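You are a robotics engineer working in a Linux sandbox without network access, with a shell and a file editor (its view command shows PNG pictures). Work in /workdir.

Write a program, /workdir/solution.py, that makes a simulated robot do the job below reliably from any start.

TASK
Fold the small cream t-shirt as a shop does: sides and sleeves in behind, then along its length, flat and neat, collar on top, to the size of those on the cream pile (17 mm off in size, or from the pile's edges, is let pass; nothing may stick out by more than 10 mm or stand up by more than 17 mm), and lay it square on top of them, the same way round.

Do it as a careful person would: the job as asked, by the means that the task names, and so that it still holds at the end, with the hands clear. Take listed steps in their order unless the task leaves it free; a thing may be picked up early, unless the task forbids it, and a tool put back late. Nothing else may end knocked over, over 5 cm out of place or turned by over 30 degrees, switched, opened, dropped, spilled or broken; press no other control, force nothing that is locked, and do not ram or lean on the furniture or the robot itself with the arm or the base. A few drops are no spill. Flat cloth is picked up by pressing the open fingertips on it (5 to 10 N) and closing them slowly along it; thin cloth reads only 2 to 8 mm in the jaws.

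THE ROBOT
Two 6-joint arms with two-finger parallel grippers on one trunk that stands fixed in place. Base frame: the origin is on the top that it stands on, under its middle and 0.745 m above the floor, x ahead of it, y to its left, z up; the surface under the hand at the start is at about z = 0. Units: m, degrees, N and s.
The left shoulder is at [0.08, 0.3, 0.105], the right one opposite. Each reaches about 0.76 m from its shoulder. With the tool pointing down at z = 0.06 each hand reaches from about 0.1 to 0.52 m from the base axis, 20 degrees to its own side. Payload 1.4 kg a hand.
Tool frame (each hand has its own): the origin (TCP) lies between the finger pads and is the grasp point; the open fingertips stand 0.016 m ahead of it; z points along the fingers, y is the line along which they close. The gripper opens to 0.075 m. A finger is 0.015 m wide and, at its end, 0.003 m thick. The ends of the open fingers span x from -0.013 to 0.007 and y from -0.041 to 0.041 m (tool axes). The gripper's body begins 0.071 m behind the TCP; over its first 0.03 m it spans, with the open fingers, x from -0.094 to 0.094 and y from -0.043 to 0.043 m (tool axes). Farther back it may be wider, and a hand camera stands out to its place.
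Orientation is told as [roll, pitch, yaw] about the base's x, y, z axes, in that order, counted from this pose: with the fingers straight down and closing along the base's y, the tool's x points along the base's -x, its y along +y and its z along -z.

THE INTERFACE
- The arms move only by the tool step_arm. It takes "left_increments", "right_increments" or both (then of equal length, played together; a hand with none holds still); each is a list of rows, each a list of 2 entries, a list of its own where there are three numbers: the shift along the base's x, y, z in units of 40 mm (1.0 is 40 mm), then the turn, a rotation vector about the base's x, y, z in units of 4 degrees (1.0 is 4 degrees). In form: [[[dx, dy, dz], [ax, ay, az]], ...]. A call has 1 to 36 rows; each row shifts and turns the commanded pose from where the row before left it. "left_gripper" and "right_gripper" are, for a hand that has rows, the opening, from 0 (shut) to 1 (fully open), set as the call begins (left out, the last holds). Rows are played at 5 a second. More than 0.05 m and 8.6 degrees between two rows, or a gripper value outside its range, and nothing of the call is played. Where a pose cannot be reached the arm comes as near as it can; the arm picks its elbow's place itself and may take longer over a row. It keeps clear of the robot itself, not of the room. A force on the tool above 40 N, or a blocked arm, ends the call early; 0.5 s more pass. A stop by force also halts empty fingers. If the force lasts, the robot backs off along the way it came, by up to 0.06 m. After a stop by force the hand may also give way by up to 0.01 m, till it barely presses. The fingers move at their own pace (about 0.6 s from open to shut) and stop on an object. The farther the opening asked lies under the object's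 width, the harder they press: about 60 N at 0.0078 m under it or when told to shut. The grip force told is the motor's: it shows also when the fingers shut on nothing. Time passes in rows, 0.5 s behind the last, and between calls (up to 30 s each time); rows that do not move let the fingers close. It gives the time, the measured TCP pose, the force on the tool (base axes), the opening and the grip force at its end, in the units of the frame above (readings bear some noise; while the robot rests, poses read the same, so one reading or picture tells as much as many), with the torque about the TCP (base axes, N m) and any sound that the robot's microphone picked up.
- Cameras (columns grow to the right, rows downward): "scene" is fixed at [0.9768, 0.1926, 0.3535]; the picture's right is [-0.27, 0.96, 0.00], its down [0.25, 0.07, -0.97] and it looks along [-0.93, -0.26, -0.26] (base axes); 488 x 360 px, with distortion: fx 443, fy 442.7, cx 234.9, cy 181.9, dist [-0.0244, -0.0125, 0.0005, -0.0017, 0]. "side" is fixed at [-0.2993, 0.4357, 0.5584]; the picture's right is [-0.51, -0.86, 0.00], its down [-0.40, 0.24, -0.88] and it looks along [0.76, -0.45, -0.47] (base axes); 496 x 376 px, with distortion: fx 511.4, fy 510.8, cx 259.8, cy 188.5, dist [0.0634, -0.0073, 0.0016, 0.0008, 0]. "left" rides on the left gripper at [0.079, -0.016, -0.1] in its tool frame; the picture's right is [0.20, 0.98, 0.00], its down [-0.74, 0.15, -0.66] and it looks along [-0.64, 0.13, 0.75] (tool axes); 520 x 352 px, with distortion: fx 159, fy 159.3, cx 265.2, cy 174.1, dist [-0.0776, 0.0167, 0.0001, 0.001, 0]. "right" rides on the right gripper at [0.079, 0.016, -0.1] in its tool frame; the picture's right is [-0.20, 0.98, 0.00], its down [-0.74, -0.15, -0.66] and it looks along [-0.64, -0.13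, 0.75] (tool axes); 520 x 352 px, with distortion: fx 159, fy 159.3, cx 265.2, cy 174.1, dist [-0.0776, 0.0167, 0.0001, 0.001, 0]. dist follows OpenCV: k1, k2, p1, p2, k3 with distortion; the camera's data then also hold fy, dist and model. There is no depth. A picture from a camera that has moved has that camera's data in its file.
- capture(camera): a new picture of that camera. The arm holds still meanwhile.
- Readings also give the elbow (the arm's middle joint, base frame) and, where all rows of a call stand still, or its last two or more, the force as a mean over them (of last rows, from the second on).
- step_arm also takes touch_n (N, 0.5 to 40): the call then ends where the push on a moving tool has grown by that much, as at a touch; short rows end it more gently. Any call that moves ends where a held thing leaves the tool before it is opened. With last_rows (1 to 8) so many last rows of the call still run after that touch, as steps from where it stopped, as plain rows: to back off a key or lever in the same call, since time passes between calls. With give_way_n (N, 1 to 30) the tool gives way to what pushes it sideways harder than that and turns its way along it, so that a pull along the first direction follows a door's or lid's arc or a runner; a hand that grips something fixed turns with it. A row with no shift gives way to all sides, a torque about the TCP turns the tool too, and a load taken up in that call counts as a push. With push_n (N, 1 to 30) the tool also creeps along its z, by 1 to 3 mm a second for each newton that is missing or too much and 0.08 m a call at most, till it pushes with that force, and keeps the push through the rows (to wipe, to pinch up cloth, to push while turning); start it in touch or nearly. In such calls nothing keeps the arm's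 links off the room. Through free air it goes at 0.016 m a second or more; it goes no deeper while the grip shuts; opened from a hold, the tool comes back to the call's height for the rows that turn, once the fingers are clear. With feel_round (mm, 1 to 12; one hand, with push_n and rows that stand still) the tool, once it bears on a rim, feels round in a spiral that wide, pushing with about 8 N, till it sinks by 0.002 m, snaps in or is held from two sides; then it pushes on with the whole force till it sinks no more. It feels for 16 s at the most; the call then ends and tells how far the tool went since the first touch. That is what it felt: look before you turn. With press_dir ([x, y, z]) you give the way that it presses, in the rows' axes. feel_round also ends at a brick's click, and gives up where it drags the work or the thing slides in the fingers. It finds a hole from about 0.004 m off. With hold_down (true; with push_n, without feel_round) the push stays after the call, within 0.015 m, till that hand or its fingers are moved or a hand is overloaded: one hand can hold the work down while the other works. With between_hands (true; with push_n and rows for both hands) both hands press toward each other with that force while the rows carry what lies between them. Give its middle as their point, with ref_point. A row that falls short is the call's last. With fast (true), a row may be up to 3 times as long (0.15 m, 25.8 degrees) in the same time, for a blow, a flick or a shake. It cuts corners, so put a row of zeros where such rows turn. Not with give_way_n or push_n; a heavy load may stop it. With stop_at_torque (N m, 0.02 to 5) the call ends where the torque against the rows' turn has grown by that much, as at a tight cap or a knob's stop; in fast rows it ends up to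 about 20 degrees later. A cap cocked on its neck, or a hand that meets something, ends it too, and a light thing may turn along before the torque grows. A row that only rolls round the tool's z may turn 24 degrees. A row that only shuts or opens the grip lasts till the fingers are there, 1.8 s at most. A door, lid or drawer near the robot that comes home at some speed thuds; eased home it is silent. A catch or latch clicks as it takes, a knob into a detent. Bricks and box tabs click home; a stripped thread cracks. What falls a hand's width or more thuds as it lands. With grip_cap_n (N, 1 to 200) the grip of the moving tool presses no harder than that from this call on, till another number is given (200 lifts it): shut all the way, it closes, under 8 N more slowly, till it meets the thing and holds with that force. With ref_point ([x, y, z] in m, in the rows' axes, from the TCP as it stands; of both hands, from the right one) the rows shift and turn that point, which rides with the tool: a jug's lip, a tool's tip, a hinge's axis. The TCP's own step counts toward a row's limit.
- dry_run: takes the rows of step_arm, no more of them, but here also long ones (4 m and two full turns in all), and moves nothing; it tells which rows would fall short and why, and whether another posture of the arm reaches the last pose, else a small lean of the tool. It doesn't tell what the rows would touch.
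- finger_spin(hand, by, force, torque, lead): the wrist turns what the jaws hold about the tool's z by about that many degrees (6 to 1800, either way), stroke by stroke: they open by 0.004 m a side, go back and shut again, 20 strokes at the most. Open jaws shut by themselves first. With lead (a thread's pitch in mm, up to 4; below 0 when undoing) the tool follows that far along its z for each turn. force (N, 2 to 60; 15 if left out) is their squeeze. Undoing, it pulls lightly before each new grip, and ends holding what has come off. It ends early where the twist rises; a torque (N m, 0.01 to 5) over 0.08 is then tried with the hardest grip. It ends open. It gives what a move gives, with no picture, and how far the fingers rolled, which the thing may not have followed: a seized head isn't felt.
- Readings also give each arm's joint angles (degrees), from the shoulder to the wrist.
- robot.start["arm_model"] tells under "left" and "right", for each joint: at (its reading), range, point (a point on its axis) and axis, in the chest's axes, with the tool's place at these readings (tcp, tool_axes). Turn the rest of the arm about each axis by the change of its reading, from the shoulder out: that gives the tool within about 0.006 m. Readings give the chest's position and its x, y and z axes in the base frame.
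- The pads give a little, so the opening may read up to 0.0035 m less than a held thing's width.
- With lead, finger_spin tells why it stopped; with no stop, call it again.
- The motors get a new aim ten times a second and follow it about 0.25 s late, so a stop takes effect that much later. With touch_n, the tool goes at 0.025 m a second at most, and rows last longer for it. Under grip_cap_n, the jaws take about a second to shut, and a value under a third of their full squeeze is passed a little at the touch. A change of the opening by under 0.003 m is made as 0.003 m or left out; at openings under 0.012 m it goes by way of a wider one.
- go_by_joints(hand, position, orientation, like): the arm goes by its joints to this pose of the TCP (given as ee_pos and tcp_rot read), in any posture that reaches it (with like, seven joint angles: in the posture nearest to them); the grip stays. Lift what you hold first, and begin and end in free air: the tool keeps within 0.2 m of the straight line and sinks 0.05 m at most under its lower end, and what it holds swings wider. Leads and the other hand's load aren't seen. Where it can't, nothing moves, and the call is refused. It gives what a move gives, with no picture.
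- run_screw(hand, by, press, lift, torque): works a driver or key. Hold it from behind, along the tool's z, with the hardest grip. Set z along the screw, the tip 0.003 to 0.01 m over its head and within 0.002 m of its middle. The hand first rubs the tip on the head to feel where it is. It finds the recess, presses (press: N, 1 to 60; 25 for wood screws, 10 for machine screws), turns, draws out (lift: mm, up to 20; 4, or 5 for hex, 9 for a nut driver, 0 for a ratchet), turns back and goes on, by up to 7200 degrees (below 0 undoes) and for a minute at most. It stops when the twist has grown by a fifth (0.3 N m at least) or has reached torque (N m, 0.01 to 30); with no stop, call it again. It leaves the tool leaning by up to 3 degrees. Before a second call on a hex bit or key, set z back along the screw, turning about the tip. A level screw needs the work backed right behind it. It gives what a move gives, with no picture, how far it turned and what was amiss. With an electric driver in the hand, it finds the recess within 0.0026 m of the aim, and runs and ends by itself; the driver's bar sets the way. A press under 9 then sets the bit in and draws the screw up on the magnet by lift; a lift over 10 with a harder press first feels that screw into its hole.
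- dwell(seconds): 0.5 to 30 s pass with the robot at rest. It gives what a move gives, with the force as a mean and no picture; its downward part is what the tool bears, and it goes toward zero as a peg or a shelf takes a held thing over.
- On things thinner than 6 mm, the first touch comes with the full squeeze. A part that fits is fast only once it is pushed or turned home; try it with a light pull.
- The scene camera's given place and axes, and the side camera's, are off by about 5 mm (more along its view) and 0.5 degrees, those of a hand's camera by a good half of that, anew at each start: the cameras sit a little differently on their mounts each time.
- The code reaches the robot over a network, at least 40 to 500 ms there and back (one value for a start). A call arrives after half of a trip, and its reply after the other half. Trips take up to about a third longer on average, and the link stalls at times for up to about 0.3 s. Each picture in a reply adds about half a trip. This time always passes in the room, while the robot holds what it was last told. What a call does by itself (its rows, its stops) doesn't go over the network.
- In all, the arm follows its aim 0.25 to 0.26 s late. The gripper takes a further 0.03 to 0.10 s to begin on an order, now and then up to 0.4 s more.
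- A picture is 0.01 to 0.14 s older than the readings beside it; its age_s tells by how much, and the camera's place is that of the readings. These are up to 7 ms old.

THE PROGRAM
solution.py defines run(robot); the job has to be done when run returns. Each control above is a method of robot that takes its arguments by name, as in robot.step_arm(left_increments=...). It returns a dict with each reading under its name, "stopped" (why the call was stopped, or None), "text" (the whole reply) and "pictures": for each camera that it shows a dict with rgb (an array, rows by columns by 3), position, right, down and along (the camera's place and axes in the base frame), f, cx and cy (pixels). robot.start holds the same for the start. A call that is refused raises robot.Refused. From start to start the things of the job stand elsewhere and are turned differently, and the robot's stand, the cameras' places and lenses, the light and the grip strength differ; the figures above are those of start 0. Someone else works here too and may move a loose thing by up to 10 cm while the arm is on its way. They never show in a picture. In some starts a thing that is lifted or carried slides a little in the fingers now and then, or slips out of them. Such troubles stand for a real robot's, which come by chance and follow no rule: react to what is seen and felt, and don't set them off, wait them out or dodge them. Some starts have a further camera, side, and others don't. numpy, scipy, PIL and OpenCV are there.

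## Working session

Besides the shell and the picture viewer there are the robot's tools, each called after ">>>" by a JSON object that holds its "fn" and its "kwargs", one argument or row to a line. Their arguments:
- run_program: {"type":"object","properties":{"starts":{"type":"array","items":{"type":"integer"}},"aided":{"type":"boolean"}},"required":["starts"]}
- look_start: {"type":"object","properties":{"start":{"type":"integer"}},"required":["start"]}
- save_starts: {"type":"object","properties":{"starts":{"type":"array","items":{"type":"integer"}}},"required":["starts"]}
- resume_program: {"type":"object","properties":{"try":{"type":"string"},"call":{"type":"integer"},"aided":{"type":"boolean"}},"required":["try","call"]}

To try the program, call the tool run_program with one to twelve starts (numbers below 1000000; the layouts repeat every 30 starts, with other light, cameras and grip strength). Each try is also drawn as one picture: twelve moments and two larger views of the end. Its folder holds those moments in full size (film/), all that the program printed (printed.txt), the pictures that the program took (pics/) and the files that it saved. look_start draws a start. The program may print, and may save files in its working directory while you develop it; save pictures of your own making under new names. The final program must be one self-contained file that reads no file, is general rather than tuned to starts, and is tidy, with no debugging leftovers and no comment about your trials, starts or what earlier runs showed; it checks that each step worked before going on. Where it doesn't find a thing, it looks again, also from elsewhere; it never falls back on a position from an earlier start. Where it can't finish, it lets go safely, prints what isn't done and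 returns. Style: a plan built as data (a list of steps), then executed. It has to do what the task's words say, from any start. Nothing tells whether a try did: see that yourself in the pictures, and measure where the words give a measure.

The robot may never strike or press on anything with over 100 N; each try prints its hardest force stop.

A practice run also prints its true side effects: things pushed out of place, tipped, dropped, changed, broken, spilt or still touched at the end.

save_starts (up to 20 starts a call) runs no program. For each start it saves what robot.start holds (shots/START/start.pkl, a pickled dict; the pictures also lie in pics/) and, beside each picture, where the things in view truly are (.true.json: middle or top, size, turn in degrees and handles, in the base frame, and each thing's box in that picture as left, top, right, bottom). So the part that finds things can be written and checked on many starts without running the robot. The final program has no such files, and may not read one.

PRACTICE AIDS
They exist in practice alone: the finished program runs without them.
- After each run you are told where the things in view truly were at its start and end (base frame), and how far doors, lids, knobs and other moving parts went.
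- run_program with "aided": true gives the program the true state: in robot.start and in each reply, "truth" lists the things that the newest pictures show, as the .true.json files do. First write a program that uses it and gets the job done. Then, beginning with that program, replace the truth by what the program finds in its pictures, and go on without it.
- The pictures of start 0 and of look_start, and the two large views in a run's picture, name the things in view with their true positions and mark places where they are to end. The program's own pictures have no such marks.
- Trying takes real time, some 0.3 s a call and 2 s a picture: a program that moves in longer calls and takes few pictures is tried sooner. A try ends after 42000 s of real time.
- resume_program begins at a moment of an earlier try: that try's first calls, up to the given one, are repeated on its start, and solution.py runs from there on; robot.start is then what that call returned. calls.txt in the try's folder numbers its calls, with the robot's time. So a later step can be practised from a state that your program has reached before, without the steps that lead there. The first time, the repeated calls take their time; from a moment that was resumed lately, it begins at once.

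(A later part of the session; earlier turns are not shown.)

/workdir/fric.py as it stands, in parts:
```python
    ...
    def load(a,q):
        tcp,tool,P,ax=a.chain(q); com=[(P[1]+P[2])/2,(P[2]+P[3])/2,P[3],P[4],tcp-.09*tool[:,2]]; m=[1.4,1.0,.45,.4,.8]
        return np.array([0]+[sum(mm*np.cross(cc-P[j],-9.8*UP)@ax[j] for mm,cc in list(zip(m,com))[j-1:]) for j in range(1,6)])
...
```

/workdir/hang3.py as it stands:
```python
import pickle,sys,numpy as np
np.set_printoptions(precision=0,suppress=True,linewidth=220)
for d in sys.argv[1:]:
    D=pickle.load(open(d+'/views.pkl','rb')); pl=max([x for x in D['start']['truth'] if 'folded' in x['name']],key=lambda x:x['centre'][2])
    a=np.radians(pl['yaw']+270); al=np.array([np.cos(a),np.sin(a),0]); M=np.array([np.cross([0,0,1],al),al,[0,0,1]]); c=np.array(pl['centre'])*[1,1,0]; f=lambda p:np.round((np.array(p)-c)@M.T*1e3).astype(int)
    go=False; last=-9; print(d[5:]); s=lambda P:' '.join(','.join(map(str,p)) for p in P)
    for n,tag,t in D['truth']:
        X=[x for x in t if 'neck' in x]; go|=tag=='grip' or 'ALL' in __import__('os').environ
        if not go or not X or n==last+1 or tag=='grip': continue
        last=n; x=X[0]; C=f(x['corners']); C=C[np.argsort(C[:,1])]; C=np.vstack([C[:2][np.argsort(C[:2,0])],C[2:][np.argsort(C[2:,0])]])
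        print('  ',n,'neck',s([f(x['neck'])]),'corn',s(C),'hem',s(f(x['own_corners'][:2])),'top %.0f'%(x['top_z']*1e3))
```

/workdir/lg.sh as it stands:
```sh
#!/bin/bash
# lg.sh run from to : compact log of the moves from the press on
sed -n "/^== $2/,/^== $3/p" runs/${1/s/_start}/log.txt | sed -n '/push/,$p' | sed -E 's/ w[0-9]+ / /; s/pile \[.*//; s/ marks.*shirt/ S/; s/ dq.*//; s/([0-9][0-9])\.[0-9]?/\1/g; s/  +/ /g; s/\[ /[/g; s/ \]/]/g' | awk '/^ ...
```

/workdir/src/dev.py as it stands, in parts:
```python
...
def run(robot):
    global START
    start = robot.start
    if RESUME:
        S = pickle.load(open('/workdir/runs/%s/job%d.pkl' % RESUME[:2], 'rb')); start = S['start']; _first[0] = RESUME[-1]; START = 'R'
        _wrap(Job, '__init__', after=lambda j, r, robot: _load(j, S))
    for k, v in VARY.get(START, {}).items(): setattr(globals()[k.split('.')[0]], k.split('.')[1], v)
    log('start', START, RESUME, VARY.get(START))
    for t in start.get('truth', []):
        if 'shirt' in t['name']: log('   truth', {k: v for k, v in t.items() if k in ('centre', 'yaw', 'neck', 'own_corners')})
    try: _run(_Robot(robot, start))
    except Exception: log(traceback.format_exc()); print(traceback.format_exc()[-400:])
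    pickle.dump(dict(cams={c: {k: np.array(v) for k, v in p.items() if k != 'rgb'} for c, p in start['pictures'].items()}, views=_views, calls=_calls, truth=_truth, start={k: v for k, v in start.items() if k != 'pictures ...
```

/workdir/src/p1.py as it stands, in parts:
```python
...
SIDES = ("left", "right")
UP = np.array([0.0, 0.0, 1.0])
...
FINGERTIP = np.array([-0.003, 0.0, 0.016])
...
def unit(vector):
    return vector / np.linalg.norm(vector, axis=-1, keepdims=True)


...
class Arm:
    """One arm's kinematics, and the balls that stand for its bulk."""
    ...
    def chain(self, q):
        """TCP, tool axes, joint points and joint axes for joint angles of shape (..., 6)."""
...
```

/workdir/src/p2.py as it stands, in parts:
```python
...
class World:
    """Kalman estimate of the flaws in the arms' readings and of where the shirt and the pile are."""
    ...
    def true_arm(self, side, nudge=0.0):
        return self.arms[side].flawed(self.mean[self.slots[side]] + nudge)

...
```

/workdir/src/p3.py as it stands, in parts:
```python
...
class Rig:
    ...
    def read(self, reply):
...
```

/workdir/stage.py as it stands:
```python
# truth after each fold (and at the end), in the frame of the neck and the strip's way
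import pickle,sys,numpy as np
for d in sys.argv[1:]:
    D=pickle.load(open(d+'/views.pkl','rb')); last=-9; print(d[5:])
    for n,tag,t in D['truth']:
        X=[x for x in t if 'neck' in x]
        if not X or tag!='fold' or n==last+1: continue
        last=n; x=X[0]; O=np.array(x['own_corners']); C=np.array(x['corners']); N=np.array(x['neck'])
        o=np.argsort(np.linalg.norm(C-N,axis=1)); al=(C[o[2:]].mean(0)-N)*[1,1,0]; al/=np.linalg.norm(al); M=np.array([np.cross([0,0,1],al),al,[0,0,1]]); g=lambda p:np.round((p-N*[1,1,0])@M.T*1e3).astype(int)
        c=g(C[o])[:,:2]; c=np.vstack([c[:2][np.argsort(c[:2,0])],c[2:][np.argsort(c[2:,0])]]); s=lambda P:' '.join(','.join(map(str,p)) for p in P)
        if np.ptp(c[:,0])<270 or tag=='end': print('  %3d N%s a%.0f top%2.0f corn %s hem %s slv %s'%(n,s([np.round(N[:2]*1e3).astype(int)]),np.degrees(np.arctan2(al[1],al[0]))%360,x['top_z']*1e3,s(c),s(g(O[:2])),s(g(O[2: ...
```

```bash
cd /workdir && export OMP_NUM_THREADS=1 OPENBLAS_NUM_THREADS=1; python stage.py runs/03[0-2]_*; python hang3.py runs/03[0-2]_*; for d in runs/03[0-2]_*; do grep 'open=0.0 ' $d/log.txt | sed -E 's/.*gap (\[[^]]*\]).*/\1/' | tr '\n' ' '; grep -c CUT $d/log.txt; done; python crop.py v/a.png 4 390 030s50:fold:1 030s50:end:0 031s37:fold:1 031s37:end:0 032s132:fold:1 032s132:end:0; python top.py v/b.png 3 450 030s50 031s37 032s132
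```

```text
030_start50
   21 N189,20 a7 top46 corn -86,8 88,4 -87,354 87,332 hem -79,311,2 48,269,2 slv -54,72,5 67,88,1
   39 N450,38 a8 top44 corn -89,11 88,3 -79,227 79,215 hem -77,105,19 51,55,4 slv -56,74,9 63,85,11
031_start37
   19 N590,-14 a184 top37 corn -78,2 95,17 -90,322 90,334 hem -54,262,1 28,268,3 slv -32,63,5 42,107,1
   37 N339,-11 a185 top42 corn -75,-1 104,16 -85,208 85,220 hem -41,67,8 43,102,13 slv -33,62,14 48,89,4
032_start132
   19 N178,-13 a5 top45 corn -78,4 93,10 -84,333 84,341 hem -63,260,2 45,266,5 slv -47,67,15 79,96,1
   39 N445,-3 a9 top41 corn -77,1 95,15 -78,218 78,217 hem -81,47,3 66,103,10 slv -50,65,17 71,81,18
030_start50
   49 neck 248,-53,51 corn 165,-19,58 315,-104,80 236,134,70 389,64,103 hem 205,33,114 292,-48,98 top 141
   51 neck -8,-103,102 corn -96,-91,117 76,-132,114 -61,71,128 102,37,170 hem -65,-43,180 42,-94,145 top 209
   53 neck -16,-90,43 corn -102,-62,43 73,-101,50 -70,115,74 100,87,63 hem -69,10,86 37,-41,48 top 109
   55 neck -15,-89,43 corn -101,-64,39 74,-96,48 -69,120,67 98,96,65 hem -68,12,72 33,-42,47 top 94
   57 neck -15,-91,43 corn -101,-66,39 75,-101,48 -68,119,68 100,96,63 hem -68,12,72 34,-43,47 top 89
   59 neck -15,-92,43 corn -100,-68,37 74,-100,49 -68,121,66 99,96,63 hem -73,9,68 34,-43,47 top 91
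   61 neck -15,-92,43 corn -100,-68,37 74,-100,49 -68,121,66 99,96,63 hem -73,9,68 34,-43,47 top 91
031_start37
   47 neck 306,-13,83 corn 230,3,111 414,-22,87 264,176,87 445,147,59 hem 277,36,108 382,55,104 top 154
   49 neck -13,-35,135 corn -84,-18,188 102,-18,115 -69,154,121 107,121,81 hem -48,11,156 54,37,134 top 211
   51 neck -18,-76,47 corn -97,-65,103 98,-49,42 -88,109,73 95,121,42 hem -56,-42,70 44,-9,54 top 126
   53 neck -18,-75,43 corn -100,-72,86 98,-49,42 -91,104,72 93,120,46 hem -59,-46,58 43,-10,47 top 112
   55 neck -18,-76,45 corn -102,-73,85 96,-53,44 -92,107,69 92,120,51 hem -62,-46,56 41,-11,47 top 111
   57 neck -18,-77,45 corn -108,-81,44 97,-53,44 -93,114,61 92,121,49 hem -65,-48,48 42,-11,47 top 93
   59 neck -18,-77,45 corn -108,-81,44 97,-53,44 -93,114,61 92,121,49 hem -65,-48,48 42,-11,47 top 93
032_start132
   49 neck 355,149,57 corn 281,132,83 451,156,73 277,306,75 447,311,84 hem 283,168,101 419,218,119 top 139
   51 neck 0,-113,99 corn -70,-128,136 87,-111,109 -62,64,127 101,41,143 hem -73,-88,155 65,-46,166 top 193
   53 neck -10,-92,43 corn -87,-85,58 87,-81,49 -76,99,61 90,86,67 hem -83,-44,73 55,2,78 top 109
   55 neck -15,-90,43 corn -92,-79,54 84,-80,48 -74,105,68 90,90,61 hem -87,-37,65 53,2,70 top 97
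   57 neck -13,-91,43 corn -91,-79,55 84,-86,50 -73,105,68 92,92,57 hem -86,-37,65 61,2,60 top 97
   59 neck -13,-92,43 corn -93,-80,48 85,-86,49 -75,107,67 93,93,55 hem -87,-40,46 61,2,61 top 100
   61 neck -13,-92,43 corn -93,-80,48 85,-86,49 -75,107,67 93,93,55 hem -87,-40,46 61,2,61 top 100
[5.3 6.1] [6.5 5.9] [8.4 7. ] 0
[6.4 5.1] [5.4 3.2] [7.  3.5] 0
[6.2 6.7] [6.5 6. ] [8.4 7.2] 0
```

View /workdir/v/a.png

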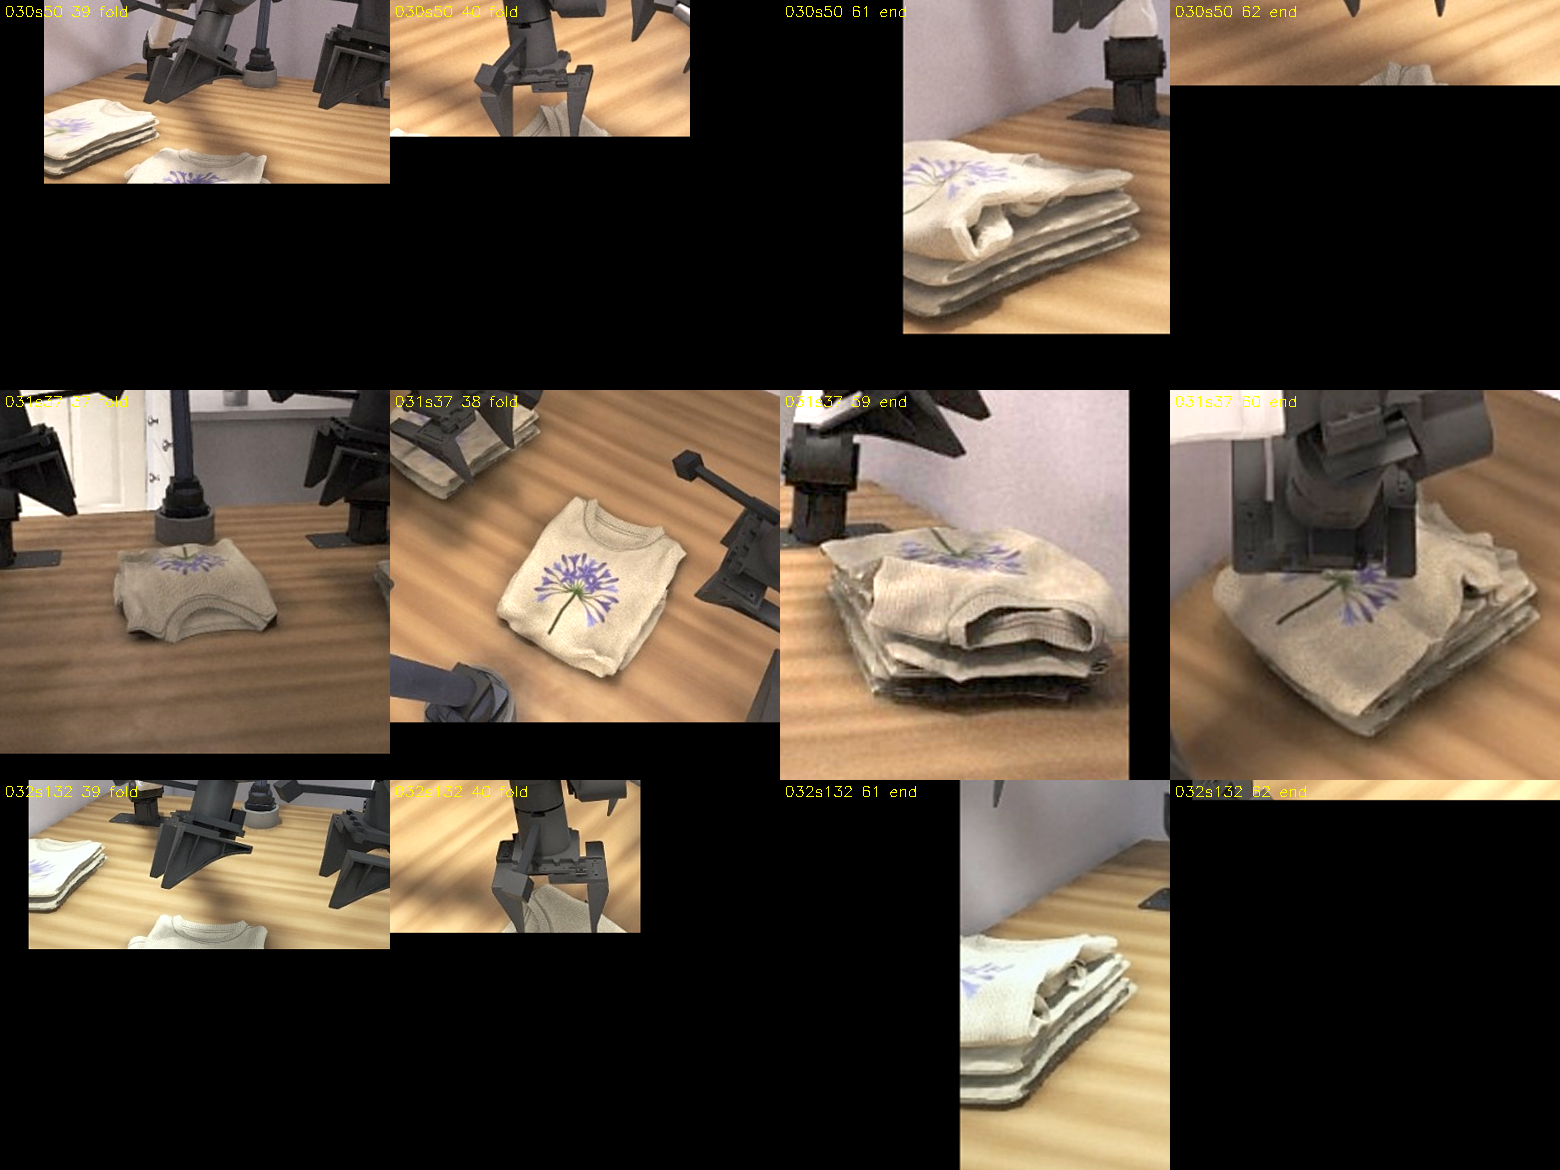

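View /workdir/v/b.png

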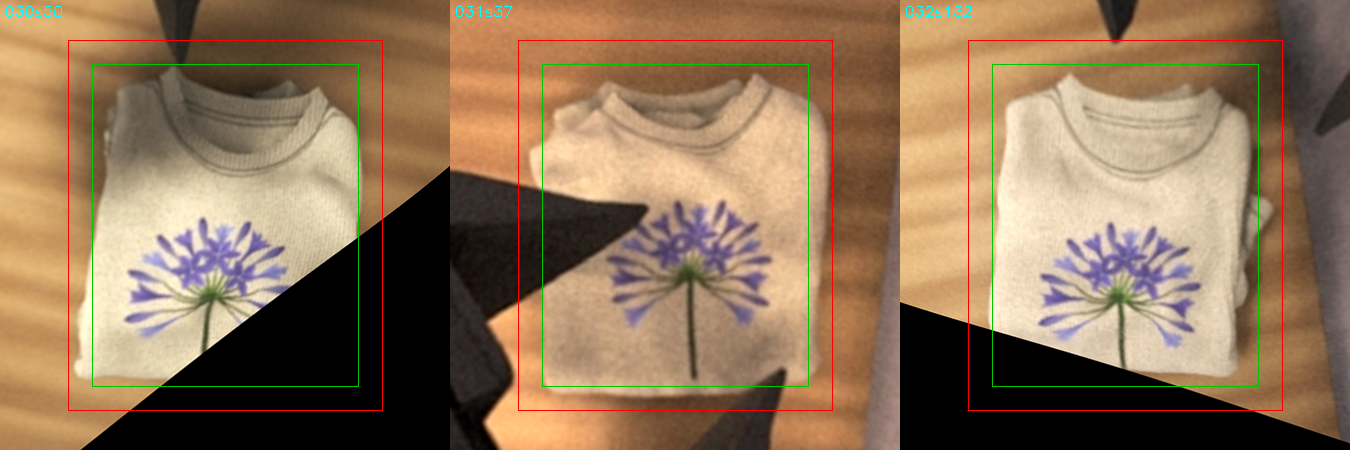

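```bash
cd /workdir && export OMP_NUM_THREADS=1 OPENBLAS_NUM_THREADS=1; for s in 30 36 49 58 50 37 132; do python stage.py runs/026_start$s | tail -1; python hang3.py runs/026_start$s | tail -1; done; sed -n '/^class Transfer/,/^def whole/p' src_026/p3.py | head -12; python top.py v/b.png 4 380 026s30 026s36 026s49 026s58 026s50 026s37 026s132 029s37
```

```text
   61 N455,29 a1 top42 corn -105,13 86,6 -86,199 86,196 hem -42,54,17 47,73,26 slv -57,63,27 38,50,12
   85 neck -3,-94,43 corn -106,-80,47 85,-99,50 -80,98,58 98,85,51 hem -45,-49,56 53,-33,69 top 83
   61 N358,-10 a174 top41 corn -94,12 94,7 -87,197 87,209 hem -44,38,7 26,45,3 slv -59,62,22 49,77,5
   87 neck -10,-102,43 corn -108,-85,45 88,-92,46 -73,104,64 101,89,47 hem -61,-67,46 31,-62,43 top 82
   63 N325,4 a187 top50 corn -80,4 96,17 -76,190 76,210 hem -44,60,6 31,80,3 slv -26,49,15 51,73,4
   87 neck -1,-107,43 corn -85,-97,48 89,-102,46 -76,90,71 74,119,42 hem -48,-46,46 34,-28,45 top 97
   61 N321,-4 a196 top38 corn -83,-3 90,19 -83,197 83,205 hem -41,22,4 64,74,14 slv -43,67,24 38,67,3
   85 neck -18,-100,43 corn -108,-104,46 64,-86,66 -105,93,54 66,106,63 hem -65,-87,47 48,-41,53 top 80
   63 N438,43 a7 top43 corn -89,10 89,2 -79,215 79,201 hem -96,56,15 71,92,27 slv -55,70,11 55,79,16
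   87 neck 13,-95,51 corn -78,-83,64 95,-95,43 -52,90,66 116,63,55 hem -74,-55,55 79,-10,73 top 89
   65 N347,-16 a184 top46 corn -76,-3 103,19 -86,194 86,211 hem -62,26,4 38,83,2 slv -35,61,17 45,80,12
   89 neck -29,-91,43 corn -105,-95,31 77,-72,55 -102,103,61 85,109,55 hem -100,-50,19 -4,-7,44 top 89
   61 N441,-1 a8 top42 corn -124,27 96,12 -80,198 80,203 hem -111,21,12 55,79,12 slv -54,59,19 53,69,23
   85 neck 13,-85,43 corn -80,-59,48 100,-88,47 -39,69,61 103,97,50 hem 129,26,2 61,-25,68 top 90
class Transfer(Fold):
    """Carries the folded shirt by its sides at the shoulders, which holds all its layers, and lays it on the pile."""

    OPENING, THINNEST, TWIST, UPRIGHT, PINCH_LEAN = 0.05, 0.004, 0.4, 0.3, 12
    INSET, STRETCH = 0.024, 0.002
    # For the collar leading and trailing: where the line lies, and where the neck goes on the pile.
    LINES, NECKS = (0.1, 0.115), (-0.111, -0.108)
    LIFT = ((0.0, 0.055, 0.006), (0.0, 0.14, 0.01))
    # The way down on to the pile, away from the robot: distance still to go, height and slack.
    SWEEP = ((0.065, 0.13, 0.006), (0.065, 0.095, 0.004), (0.04, 0.068, 0.004), (0.013, 0.05, 0.003), (-0.002, 0.04, 0.002),
             (0.0, 0.02, 0.0015))
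    RELEASE, RETREAT = 0.024, ((0.0, 0.04, 0.002), (0.02, 0.045, 0.05))
```

View /workdir/v/b.png

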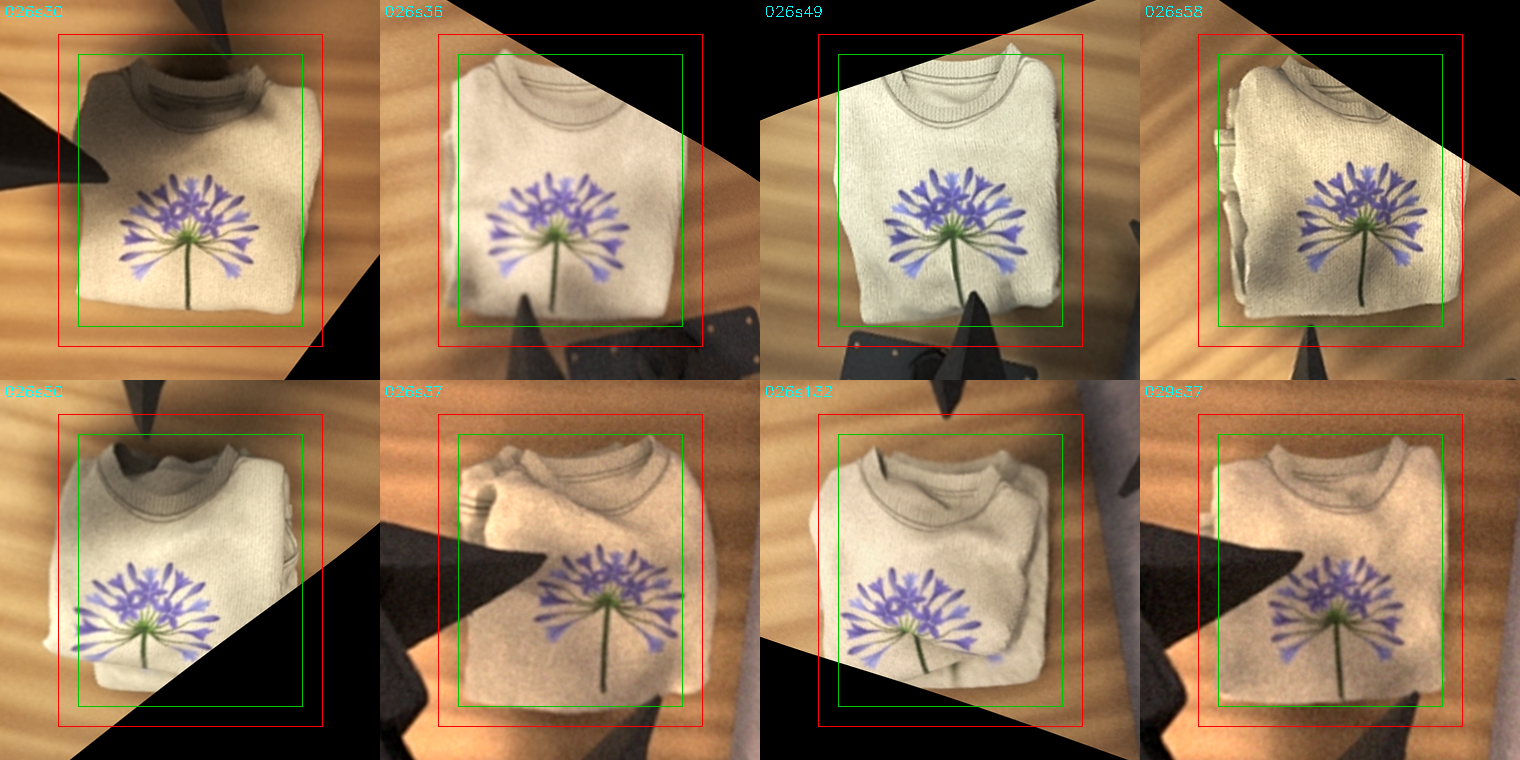

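```bash
cd /workdir && export OMP_NUM_THREADS=1 OPENBLAS_NUM_THREADS=1; for r in 030_start50 032_start132; do sed -n '/^== 4/,/^== 8/p' runs/$r/log.txt | grep -E 'fit(37|38|44|46)|^t' | sed -E 's/ w[0-9]+ / /; s/  +/ /g; s/ Fz.*//; s/tip own.*marks/m/' | sed -n '/fit37/,$p' | grep -v 'open=0.075' | cut -c1-200; done; python - <<'E'
import cv2,glob,numpy as np
a=[cv2.resize(cv2.imread(glob.glob('runs/%s/s0%d*'%(d,n))[0]),(520,352)) for d in ('030_start50','032_start132') for n in (37,38,45)]
cv2.imwrite('v/a.png',np.vstack([np.hstack(a[:3]),np.hstack(a[3:])]))
E
```

```text
 fit37 l [69.] m 0 shirt [441.3 40.6 9.1] [-23.8 -6.5 -52.1 25.8 90. 83.6 -12.9 84.4 114.1 -4.1 19.8] pile [ 460.8 -208.8 344. 0.5]
 fit38 r [79.2] m 4 shirt [437.4 40.3 8.9] [-25.4 -5. -50.7 26.6 90. 83.9 -12.5 90.3 117.1 0.3 19.6] pile [ 461.8 -208.2 344.1 0.6]
 fit44 r [97.5] m 0 shirt [437.1 40.4 8.9] [-25.5 -4.6 -50.8 26.8 89.9 83.8 -12.6 90.2 117.2 0.3 19.9] pile [ 462.8 -208.6 345.1 2.2]
t189 n12 open=0.06 tips [536.6 146.6 75.6] [553.4 -48.7 94.4] gap [59.9 59.5]
 fit46 r [51.2] m 3 shirt [437.4 42.4 8.7] [-25.5 -5.9 -48.1 25.1 86.7 85. -11.6 90.8 117.7 1.2 20.7] pile [ 462.8 -209. 345.1 2.6]
t192 n6 tips [540.2 139.7 65.9] [563.1 -43.9 55.6] gap [59.9 59.5]
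t193 n5 tips [540.8 141.9 39.4] [557.9 -42.7 40.5] gap [59.9 59.5]
t195 n8 push=3.0 tips [540.9 141.6 29.8] [555.8 -40.2 36.9] gap [59.7 59.3]
t198 n7 push=3.0 tips [549.8 122.7 30.5] [552.6 -9.7 31.5] gap [59.5 59.5]
t199 n4 push=3.0 tips [553.8 103.1 30.5] [553. -6.5 31.2] gap [59.7 59.3]
t201 n5 open=0.0 tips [548.6 99.1 15.1] [554.4 -15.9 9. ] gap [8.4 7. ]
t202 n3 tips [543.4 99.4 15.3] [552.4 -19.3 13.5] gap [8.4 6.8]
t205 n8 tips [547.7 95.7 118.5] [551.3 -15.3 110.7] gap [8.4 6.8]
t210 n19 tips [ 430.8 -148.2 173.1] [ 402.9 -251.6 174. ] gap [8.4 6.8]
t213 n9 tips [ 488.1 -164.1 74.7] [ 451.4 -268.3 80.3] gap [8.4 6.8]
t215 n4 tips [ 490.3 -167. 67. ] [ 454.5 -269.5 67.3] gap [8.4 6.8]
t222 n3 open=0.024 tips [ 490.3 -167.4 61.1] [ 454.3 -269.5 66.9] gap [24.3 6.8]
t224 n7 tips [ 501.5 -101.3 100.3] [ 454.4 -269.7 66.7] gap [24.3 6.8]
t225 n3 open=0.024 tips [ 498.8 -100.1 100.1] [ 455. -270.9 65.1] gap [24.3 23.9]
t228 n7 tips [ 498.8 -100.1 100.1] [ 435.6 -328. 119.7] gap [24.3 23.9]
 fit37 l [96.4] m 0 shirt [437.7 0.8 9. ] [-25.1 1.9 -19.7 27.2 91.9 77.6 -2.6 74. 99.6 -0.4 25.5] pile [ 375.3 -366.3 9.3 -1.8]
 fit38 r [70.6] m 3 shirt [436.6 -1.7 8.5] [-24.3 3.4 -18. 28.6 92.9 77.9 -2. 77.1 100.7 1.4 23.7] pile [ 375.5 -365.8 9.4 -1.8]
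 fit44 r [97.1] m 0 shirt [436.8 -1.5 8.5] [-24.1 2.9 -18.1 28.8 93.1 78. -1.9 77.2 100.7 1.4 23.6] pile [ 375.1 -366.5 8.5 -1.2]
t209 n13 open=0.06 tips [536.6 113.9 90.4] [558.4 -78.3 93.5] gap [60. 59.8]
 fit46 r [62.5] m 0 shirt [435.6 -0.1 8.4] [-25.1 12.8 -15.2 27.3 92.1 78.1 -1.4 76.8 101.1 2.4 25.1] pile [ 375.1 -366.9 8.4 -1. ]
t212 n6 tips [536. 103.8 55.9] [550.9 -76.2 52. ] gap [60. 59.8]
t214 n4 tips [534.9 107.2 37.5] [554.8 -74.8 42.3] gap [60. 59.5]
t216 n8 push=3.0 tips [534.8 107.4 37.3] [555.4 -74.5 41.3] gap [60. 59.5]
t218 n7 push=3.0 tips [542.8 83.4 31.1] [548.4 -37.7 29.1] gap [60. 59.5]
t220 n3 push=3.0 tips [544.5 71.1 31.2] [548.5 -37.3 29.1] gap [60. 59.3]
t222 n5 open=0.0 tips [538.6 71.9 13.5] [552.2 -47.8 10.1] gap [8.4 7.2]
t223 n3 tips [535.6 73.9 13.8] [548.8 -49.1 16.9] gap [8.4 7.2]
t226 n8 tips [536.8 69.8 117.3] [544.7 -49.8 118.3] gap [8.4 7.2]
t233 n27 tips [ 321.1 -313.9 162.2] [ 342.2 -427.6 157.5] gap [8.4 7. ]
t236 n8 tips [ 374. -314.2 74.1] [ 387. -426.6 74.9] gap [8.4 7. ]
t238 n4 tips [ 375.3 -316.8 66.1] [ 393.5 -428.3 61.8] gap [8.4 7. ]
t245 n3 open=0.024 tips [ 374.4 -316.1 65.6] [ 393. -428.4 61.9] gap [24.5 7. ]
t248 n8 tips [ 364.7 -256.9 109.8] [ 393.7 -427.4 61.7] gap [23.5 7. ]
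t250 n3 open=0.024 tips [ 363.5 -255.6 106.4] [ 393.4 -428.9 60.7] gap [23.5 24. ]
t252 n7 tips [ 363.5 -255.6 106.4] [ 395.5 -458.5 137. ] gap [23.5 24. ]
```

View /workdir/v/a.png

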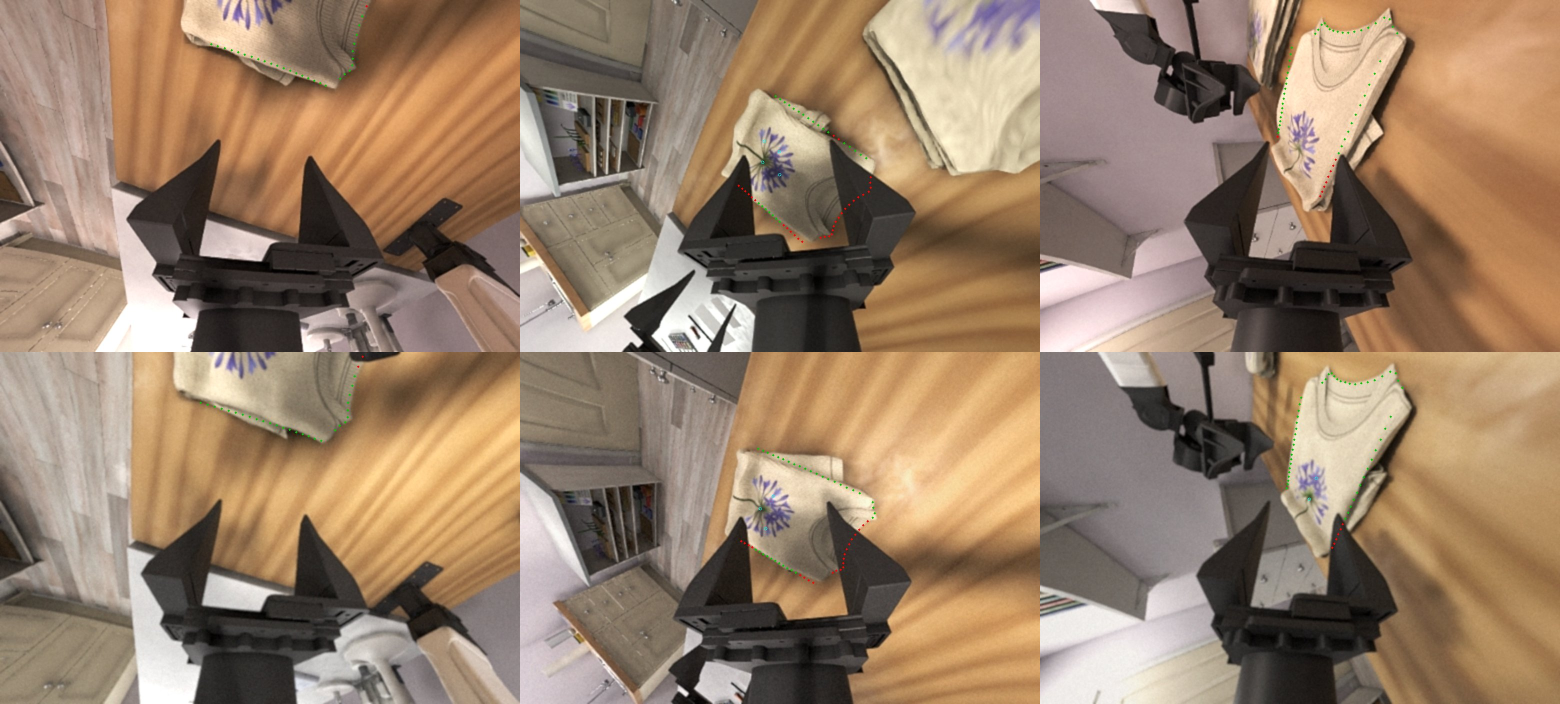

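```bash
cd /workdir && export OMP_NUM_THREADS=1 OPENBLAS_NUM_THREADS=1; python stage.py runs/026_* | cut -c1-100; cat t15.py | head -30
```

```text
026_start132
   29 N120,-11 a5 top26 corn -78,4 87,6 -90,425 90,423 hem -44,432,2 23,425,2 slv -47,66,15 77,96,1
   45 N173,-6 a4 top51 corn -78,4 92,10 -88,323 88,312 hem -83,249,2 43,244,7 slv -48,67,15 76,95,1
   61 N441,-1 a8 top42 corn -124,27 96,12 -80,198 80,203 hem -111,21,12 55,79,12 slv -54,59,19 53,69
026_start30
   29 N145,-4 a5 top22 corn -85,11 85,6 -92,423 92,424 hem -33,430,2 36,426,2 slv -46,72,13 65,83,1
   45 N196,2 a4 top48 corn -88,9 86,7 -83,331 83,312 hem -49,252,2 51,230,1 slv -48,72,13 63,81,1
   61 N455,29 a1 top42 corn -105,13 86,6 -86,199 86,196 hem -42,54,17 47,73,26 slv -57,63,27 38,50,1
026_start36
   29 N656,-51 a174 top31 corn -88,11 89,9 -88,425 88,421 hem -52,425,2 15,410,6 slv -60,72,5 57,91,
   45 N609,-47 a173 top38 corn -88,12 90,8 -91,318 91,319 hem -43,239,6 24,254,2 slv -58,74,5 60,90,
   61 N358,-10 a174 top41 corn -94,12 94,7 -87,197 87,209 hem -44,38,7 26,45,3 slv -59,62,22 49,77,5
026_start37
   33 N643,-15 a181 top33 corn -78,6 96,10 -81,425 81,418 hem -30,427,2 27,403,2 slv -28,65,5 49,105
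   49 N599,-13 a183 top42 corn -77,2 96,16 -82,318 82,330 hem -65,251,2 30,271,2 slv -31,63,5 45,105
   65 N347,-16 a184 top46 corn -76,-3 103,19 -86,194 86,211 hem -62,26,4 38,83,2 slv -35,61,17 45,80
026_start49
   29 N623,10 a183 top34 corn -54,-13 88,1 -82,422 82,417 hem -25,429,2 10,407,3 slv -12,58,8 73,86,
   45 N580,7 a183 top45 corn -53,-16 89,8 -74,307 74,327 hem -49,280,2 20,271,2 slv -14,58,8 68,88,1
   63 N325,4 a187 top50 corn -80,4 96,17 -76,190 76,210 hem -44,60,6 31,80,3 slv -26,49,15 51,73,4
026_start50
   29 N130,5 a7 top28 corn -85,10 88,1 -91,423 91,414 hem -51,428,2 64,408,2 slv -52,72,7 69,86,1
   45 N179,13 a6 top50 corn -86,9 89,2 -81,337 81,326 hem -81,273,11 57,248,2 slv -52,73,5 70,86,1
   63 N438,43 a7 top43 corn -89,10 89,2 -79,215 79,201 hem -96,56,15 71,92,27 slv -55,70,11 55,79,16
026_start58
   29 N624,27 a189 top27 corn -81,8 91,19 -87,416 87,417 hem -27,419,2 55,417,2 slv -25,77,5 53,88,1
   45 N576,29 a193 top39 corn -80,2 90,22 -83,316 83,322 hem -47,225,8 64,253,5 slv -28,76,5 48,90,1
   61 N321,-4 a196 top38 corn -83,-3 90,19 -83,197 83,205 hem -41,22,4 64,74,14 slv -43,67,24 38,67,
026_start78
   29 N658,4 a184 top35 corn -81,6 83,4 -85,424 85,422 hem -20,429,2 27,414,4 slv -23,70,6 74,95,1
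   47 N610,4 a187 top44 corn -81,2 84,9 -85,317 85,323 hem -52,259,2 38,260,2 slv -27,68,6 69,97,1
   63 N352,-8 a190 top47 corn -87,0 88,9 -87,183 87,207 hem -43,62,28 40,82,17 slv -20,54,31 57,68,6
# Transfer: finger heights at the press, gaps, hand orientation in the cloth frame at pinch and at lay
import pickle,sys,numpy as np
exec(''.join(open('/workdir/src/%s.py'%n).read() for n in ('p1','p2')),globals())
np.set_printoptions(precision=0,suppress=True,linewidth=200)
for d in sys.argv[1:]:
    D=pickle.load(open(d+'/views.pkl','rb')); S=pickle.load(open(d+'/job7.pkl','rb')); W=World([Arm(D['start'],s) for s in SIDES]); W.adopt(S['mean']); A=[W.true_arm(s) for s in SIDES]
    C=D['calls']; i=max(k for k,c in enumerate(C) if c['k'].get('opening')==0.0); j=min(k for k,c in enumerate(C) if k>i and c['k'].get('opening'))
    def fr(q):
        ch=[a.chain(x) for a,x in zip(A,q)]; tp=np.array([c[0]+c[1]@FINGERTIP for c in ch]); y=unit(tp[0]-tp[1]); x=unit(np.cross(y,UP)); F=np.array([x,y,np.cross(x,y)])
        return ch,[F@c[1] for c in ch]
    ch,_=fr(C[i]['q0']); zs=[]
    for k,c in enumerate(ch):
        s=np.sign(c[1][1,1])*(1-2*k); zs.append('%3.0f/%3.0f'%tuple(min((c[0]+c[1]@(p+[0,o*s*.026,0]))[2] for p in TIP_CORNERS)*1e3 for o in (1,-1)))
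    import re; gaps=re.findall(r'finger_gap: ([0-9.]+)',C[i]['text'])
    _,T0=fr(C[i+1]['q1']); _,T1=fr(C[j]['q0'])
    ang=lambda T:'%+3.0f%+3.0f%+4.0f'%tuple(np.degrees([np.arctan2(-T[1,2],-T[2,2]),np.arctan2(-T[0,2],-T[2,2]),np.arctan2(-T[0,1],T[1,1])]))
    print(d[5:].ljust(12),'out/in',*zs,'gap',*gaps,'| leanY,leanX,yaw L',ang(T0[0]),'->',ang(T1[0]),' R',ang(T0[1]),'->',ang(T1[1]))
```

```bash
cd /workdir && export OMP_NUM_THREADS=1 OPENBLAS_NUM_THREADS=1; cat > t17.py <<'E'
# side folds: hem corner c after fold 1 / fold 2, with the hem hand's lean, height and drag
import pickle,sys,re,numpy as np
exec(''.join(open('/workdir/src/%s.py'%n).read() for n in ('p1','p2')),globals())
for d in sys.argv[1:]:
    try: D=pickle.load(open(d+'/views.pkl','rb')); S=pickle.load(open(d+'/job3.pkl','rb'))
    except Exception: continue
    W=World([Arm(D['start'],s) for s in SIDES]); W.mean[:96]=S['mean'][:96]; A=[W.true_arm(s) for s in SIDES]
    T=[];last=-9
    for n,tag,t in D['truth']:
        X=[x for x in t if 'neck' in x]
        if X and tag=='fold' and n!=last+1: T.append(X[0]); last=n
    if len(T)<2: continue
    C=D['calls']; shut=[k for k,c in enumerate(C) if c['k'].get('opening')==0.0][:2]; out=d[5:].replace('_start','s').ljust(8)
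    O0=np.array([x for x in D['start']['truth'] if 'neck' in x][0]['own_corners']); O1,O2=(np.array(t['own_corners']) for t in T[:2])
    for f,i in enumerate(shut):
        j=min(k for k,c in enumerate(C) if k>i and c['k'].get('opening'))
        ch=lambda q:[a.chain(x) for a,x in zip(A,q)]; tp=lambda q:np.array([c[0]+c[1]@FINGERTIP for c in ch(q)])
        p0=tp(C[i]['q1']); h=np.linalg.norm(p0-O0[:2].mean(0),axis=1).argmin(); p1=tp(C[i+2]['q1']); p2=tp(C[j]['q0'])
        o=unit(np.cross(UP,p2[h]-p2[1-h])); o*=np.sign(o@(p0[h]-p1[h]))
        def lean(q,k): y=ch(q)[k][1][:,1]; return np.degrees(np.arctan(-y[2]/(y@o)))
        gap=re.findall(r'finger_gap: ([0-9.]+)',C[i]['text'])
        out+=' | %s gap%.1f lean %3.0f %3.0f (col %3.0f) z%2.0f drag%4.0f'%('LR'[h],float(gap[h])*1e3,lean(C[i+2]['q1'],h),lean(C[j]['q0'],h),lean(C[j]['q0'],1-h),p2[h][2]*1e3,(p2[h]-p0[h])@o*1e3)
        if f==0: first=np.argmax(O0[:2]@o); out+=' c1 %3.0f'%(np.linalg.norm(O1[0]-O1[1])*1e3-166.4)
        else:
            Cn=np.array(T[1]['corners']); m=Cn[np.argsort(np.linalg.norm(Cn-T[1]['neck'],axis=1))[2:]]; out+=' c1 %3.0f c2 %3.0f w%3.0f'%(-(O2[first]-m.mean(0))@o*1e3,(O2[1-first]-m.mean(0))@o*1e3,np.linalg.norm(m[0]-m[1])*1e3)
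    print(out)
E
python t17.py runs/026_* runs/022_* runs/02[345]_* 2>&1 | head -30
```

```text
026s132  | L gap2.9 lean   1   3 (col  13) z35 drag  25 c1  41 | L gap3.6 lean  23  18 (col  10) z16 drag   3 c1  44 c2  23 w181
026s30   | L gap3.2 lean  -8   5 (col  15) z35 drag 106 c1  33 | L gap2.9 lean  21  18 (col  12) z18 drag   4 c1  33 c2  36 w184
026s36   | L gap3.2 lean  21  13 (col  -1) z16 drag 115 c1  58 | L gap2.0 lean   6   9 (col  20) z22 drag  -5 c1  52 c2  15 w176
026s37   | L gap2.9 lean  21  10 (col   4) z16 drag 128 c1  34 | L gap2.2 lean   5   8 (col  24) z21 drag  -7 c1  29 c2  26 w162
026s49   | L gap3.1 lean  26  12 (col   2) z25 drag 141 c1  23 | L gap2.0 lean   6   8 (col  24) z21 drag  -7 c1  24 c2   9 w165
026s50   | L gap3.0 lean   1   3 (col  11) z30 drag  54 c1  45 | L gap3.6 lean  20  17 (col  11) z12 drag   4 c1  51 c2  64 w182
026s58   | L gap3.1 lean  19  12 (col   8) z18 drag  72 c1  27 | R gap2.9 lean  12  16 (col  -3) z16 drag  -2 c1  27 c2  55 w175
026s78   | L gap6.3 lean  17  13 (col   4) z15 drag  57 c1  14 | L gap2.2 lean   5   3 (col  26) z21 drag -10 c1  19 c2  26 w170
022s6    | R gap6.1 lean   5   8 (col  13) z25 drag  40 c1 -103 | R gap6.5 lean  -5 -17 (col  -3) z20 drag-246 c1 -105 c2 182 w157
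023s1    | L gap3.4 lean  23  14 (col  -1) z13 drag 144 c1  39 | L gap4.0 lean   2   6 (col  23) z22 drag   5 c1  42 c2  16 w176
023s11   | L gap2.9 lean  18  12 (col   3) z16 drag  78 c1   3 | L gap2.0 lean   6  11 (col  22) z19 drag   6 c1  21 c2   4 w160
023s12   | L gap3.5 lean   1   3 (col  13) z43 drag  32 c1  27 | L gap3.1 lean  22  19 (col   9) z24 drag   6 c1  26 c2  27 w170
023s17   | L gap3.4 lean  27  11 (col  -3) z22 drag 167 c1  28 | L gap3.1 lean   5  14 (col  22) z18 drag   3 c1  20 c2  18 w158
023s18   | L gap3.2 lean  19  13 (col   6) z17 drag  58 c1   4 | L gap3.7 lean   6   5 (col  27) z22 drag   3 c1   4 c2  22 w160
023s20   | L gap4.0 lean   1   3 (col  11) z28 drag  58 c1  20 | L gap3.1 lean  20  19 (col  10) z15 drag   6 c1  19 c2  19 w161
023s7    | L gap3.2 lean  23  10 (col   3) z13 drag 134 c1  46 | L gap3.6 lean   6   6 (col  24) z19 drag   6 c1  43 c2  15 w179
023s9    | L gap3.4 lean  18  10 (col  -1) z16 drag 117 c1  22 | L gap2.6 lean   7  12 (col  22) z20 drag   3 c1  35 c2  11 w165
025s1    | L gap2.8 lean  21  13 (col  -1) z12 drag 146 c1  21 | L gap3.6 lean  10  15 (col  21) z20 drag  -2 c1  30 c2  29 w173
025s12   | L gap3.3 lean   2   3 (col  13) z47 drag  29 c1  33 | L gap2.7 lean  20  20 (col   9) z34 drag   5 c1  28 c2  32 w183
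025s17   | L gap2.8 lean  24   9 (col   0) z18 drag 167 c1  33 | L gap3.1 lean   7  13 (col  22) z18 drag -11 c1  31 c2  29 w177
025s18   | L gap3.6 lean  17  12 (col   6) z17 drag  66 c1  22 | L gap4.1 lean   6   9 (col  25) z18 drag  -9 c1  22 c2  35 w183
025s20   | L gap2.9 lean   2   3 (col  12) z29 drag  55 c1  33 | L gap3.2 lean  18  18 (col  10) z15 drag   4 c1  31 c2  46 w179
025s9    | L gap3.4 lean  17   8 (col  -1) z15 drag 118 c1  25 | L gap3.1 lean   6  13 (col  22) z20 drag  -6 c1  25 c2  28 w180
```

```bash
cd /workdir && export OMP_NUM_THREADS=1 OPENBLAS_NUM_THREADS=1; ./lg.sh 026s132 1 2 140 | grep -v fit; ./lg.sh 026s30 1 2 140 | grep -v fit; ./lg.sh 026s36 1 2 140 | grep -v fit; ./lg.sh 026s50 2 3 140 | grep -v fit
```

```text
t37 n8 push=7.0 tips [525 -19 9.] [162 -21 -2.] gap [45 45] Fz 7.9 8.5 
t41 n6 push=7.0 open=0.0 tips [527 -21 8.5] [165 -18 -1.6] gap [2.9 3.4] Fz 6.9 7.8 
t42 n3 tips [524 -19 10] [164 -25 0.9] gap [2.6 3.4] Fz 0.0 -0.2 
t46 n12 tips [516 104 112] [159 140 170] gap [2.6 3.4] Fz 1.3 -1.3  miss [-6.9 4.3 -14] [-1.8 -8.9 -6.9]
t50 n15 tips [525 -45 31] [164 -67 18] gap [2.6 3.4] Fz -0.8 0.0  miss [1.1 -2.2 10] [-1. 7.3 3.8]
t51 n3 open=0.028 tips [530 -48 33] [163 -67 18] gap [27 28] Fz -1.4 0.2 
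t53 n7 tips [506 -55 92] [162 -83 99] gap [27 28] Fz -1.7 -1.0  miss [0.3 3.2 -12] [-0.1 0.9 1.9]
t59 n13 open=0.075 tips [321 171 136] [343 -48 141] gap [74 74] Fz 0.9 -1.1  miss [-3.7 1.5 5.] [-1.6 -2.2 -1.5]
== 2 fold the other side in behind call 33

t42 n8 push=7.0 tips [553 73 7.9] [182 74 0.4] gap [44 44] Fz 5.5 8.4 
t50 n6 push=7.0 open=0.0 tips [561 69 7.3] [186 79 1.6] gap [3.2 3.6] Fz 7.2 8.0 
t51 n3 tips [561 69 8.1] [185 74 7.5] gap [3.2 3.6] Fz 3.9 -0.9 
t54 n12 tips [548 194 115] [184 238 168] gap [3.2 3.4] Fz 0.8 -1.0  miss [-9.9 3.8 -15] [2.2 -7.4 -10]
t59 n20 tips [558 -36 31] [186 -64 33] gap [3.2 3.4] Fz -0.5 0.2  miss [-2.7 -3. 9.1] [-2.9 10 18]
t61 n3 open=0.028 tips [560 -34 33] [184 -70 30] gap [28 28] Fz -1.2 -0.5 
t63 n7 tips [535 -45 85] [185 -86 109] gap [28 28] Fz -1.4 -0.4  miss [4.5 0.9 -14] [-0.8 1.7 -0.4]
t69 n14 open=0.075 tips [334 177 135] [370 -41 149] gap [74 75] Fz 1.2 -1.1  miss [-2.4 -0.1 8.2] [-2.9 -0.3 1.3]
== 2 fold the other side in behind call 33

t26 n8 push=7.0 tips [228 -42 10] [597 -72 3.] gap [44 44] Fz 6.6 5.7 
t34 n6 push=7.0 open=0.0 tips [231 -47 10] [602 -70 2.9] gap [3.2 3.8] Fz 8.2 8.2 
t35 n3 tips [231 -43 11] [597 -71 4.6] gap [3.2 3.8] Fz 0.2 1.3 
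t38 n13 tips [221 -157 124] [575 -250 149] gap [3.2 3.8] Fz -1.4 -1.9  miss [0. 5.5 -0.8] [-7.4 -4.6 -34]
t43 n18 tips [240 67 15] [600 23 32] gap [3.2 3.8] Fz 0.7 -1.0  miss [-0.4 -7.2 -0.3] [-2.8 1.1 10]
t44 n3 open=0.028 tips [239 69 13] [603 24 35] gap [28 27] Fz 0.2 -0.9 
t46 n7 tips [237 89 90] [577 30 88] gap [28 27] Fz -1.2 -0.9  miss [-1.8 2.6 -1.6] [1.4 -1.9 -15]
t52 n14 open=0.075 tips [437 132 142] [392 -178 148] gap [74 74] Fz -0.9 0.8  miss [-0.8 0.6 3.2] [-2. -3. 9.1]
== 2 fold the other side in behind call 32

t70 n8 push=7.0 tips [508 142 -0.2] [146 98 2.1] gap [44 45] Fz 8.1 7.5 
t72 n3 push=7.0 tips [512 132 0.] [147 96 3.4] gap [44 44] Fz 4.8 8.7 
t78 n6 push=7.0 open=0.0 tips [513 128 -0.4] [150 89 2.3] gap [3.6 4.2] Fz 7.4 7.9 
t80 n3 tips [512 128 1.2] [149 80 3.1] gap [3.6 4.2] Fz -0.8 0.6 
t83 n13 tips [522 16 117] [170 -78 179] gap [3.6 4.2] Fz 0.4 0.9  miss [-3.4 -3.2 -7.9] [-0.6 1.9 2.1]
t86 n13 tips [512 132 10] [146 82 18] gap [3.6 4.2] Fz 1.0 0.3  miss [-0. 4.4 -6.4] [-2.8 1.9 2.6]
t88 n3 open=0.028 tips [513 133 9.2] [147 80 19] gap [27 28] Fz -0.2 -0.6 
t90 n7 tips [509 151 87] [136 96 90] gap [27 28] Fz -0.6 -0.9  miss [3.7 -0.8 0.2] [-1.1 1. -6.5]
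t94 n15 open=0.075 tips [321 196 135] [338 -20 145] gap [74 74] Fz 0.9 -1.4  miss [-3.6 -0.4 4.6] [0.3 1.1 1.1]
== 3 turn the hem in behind call 57
```

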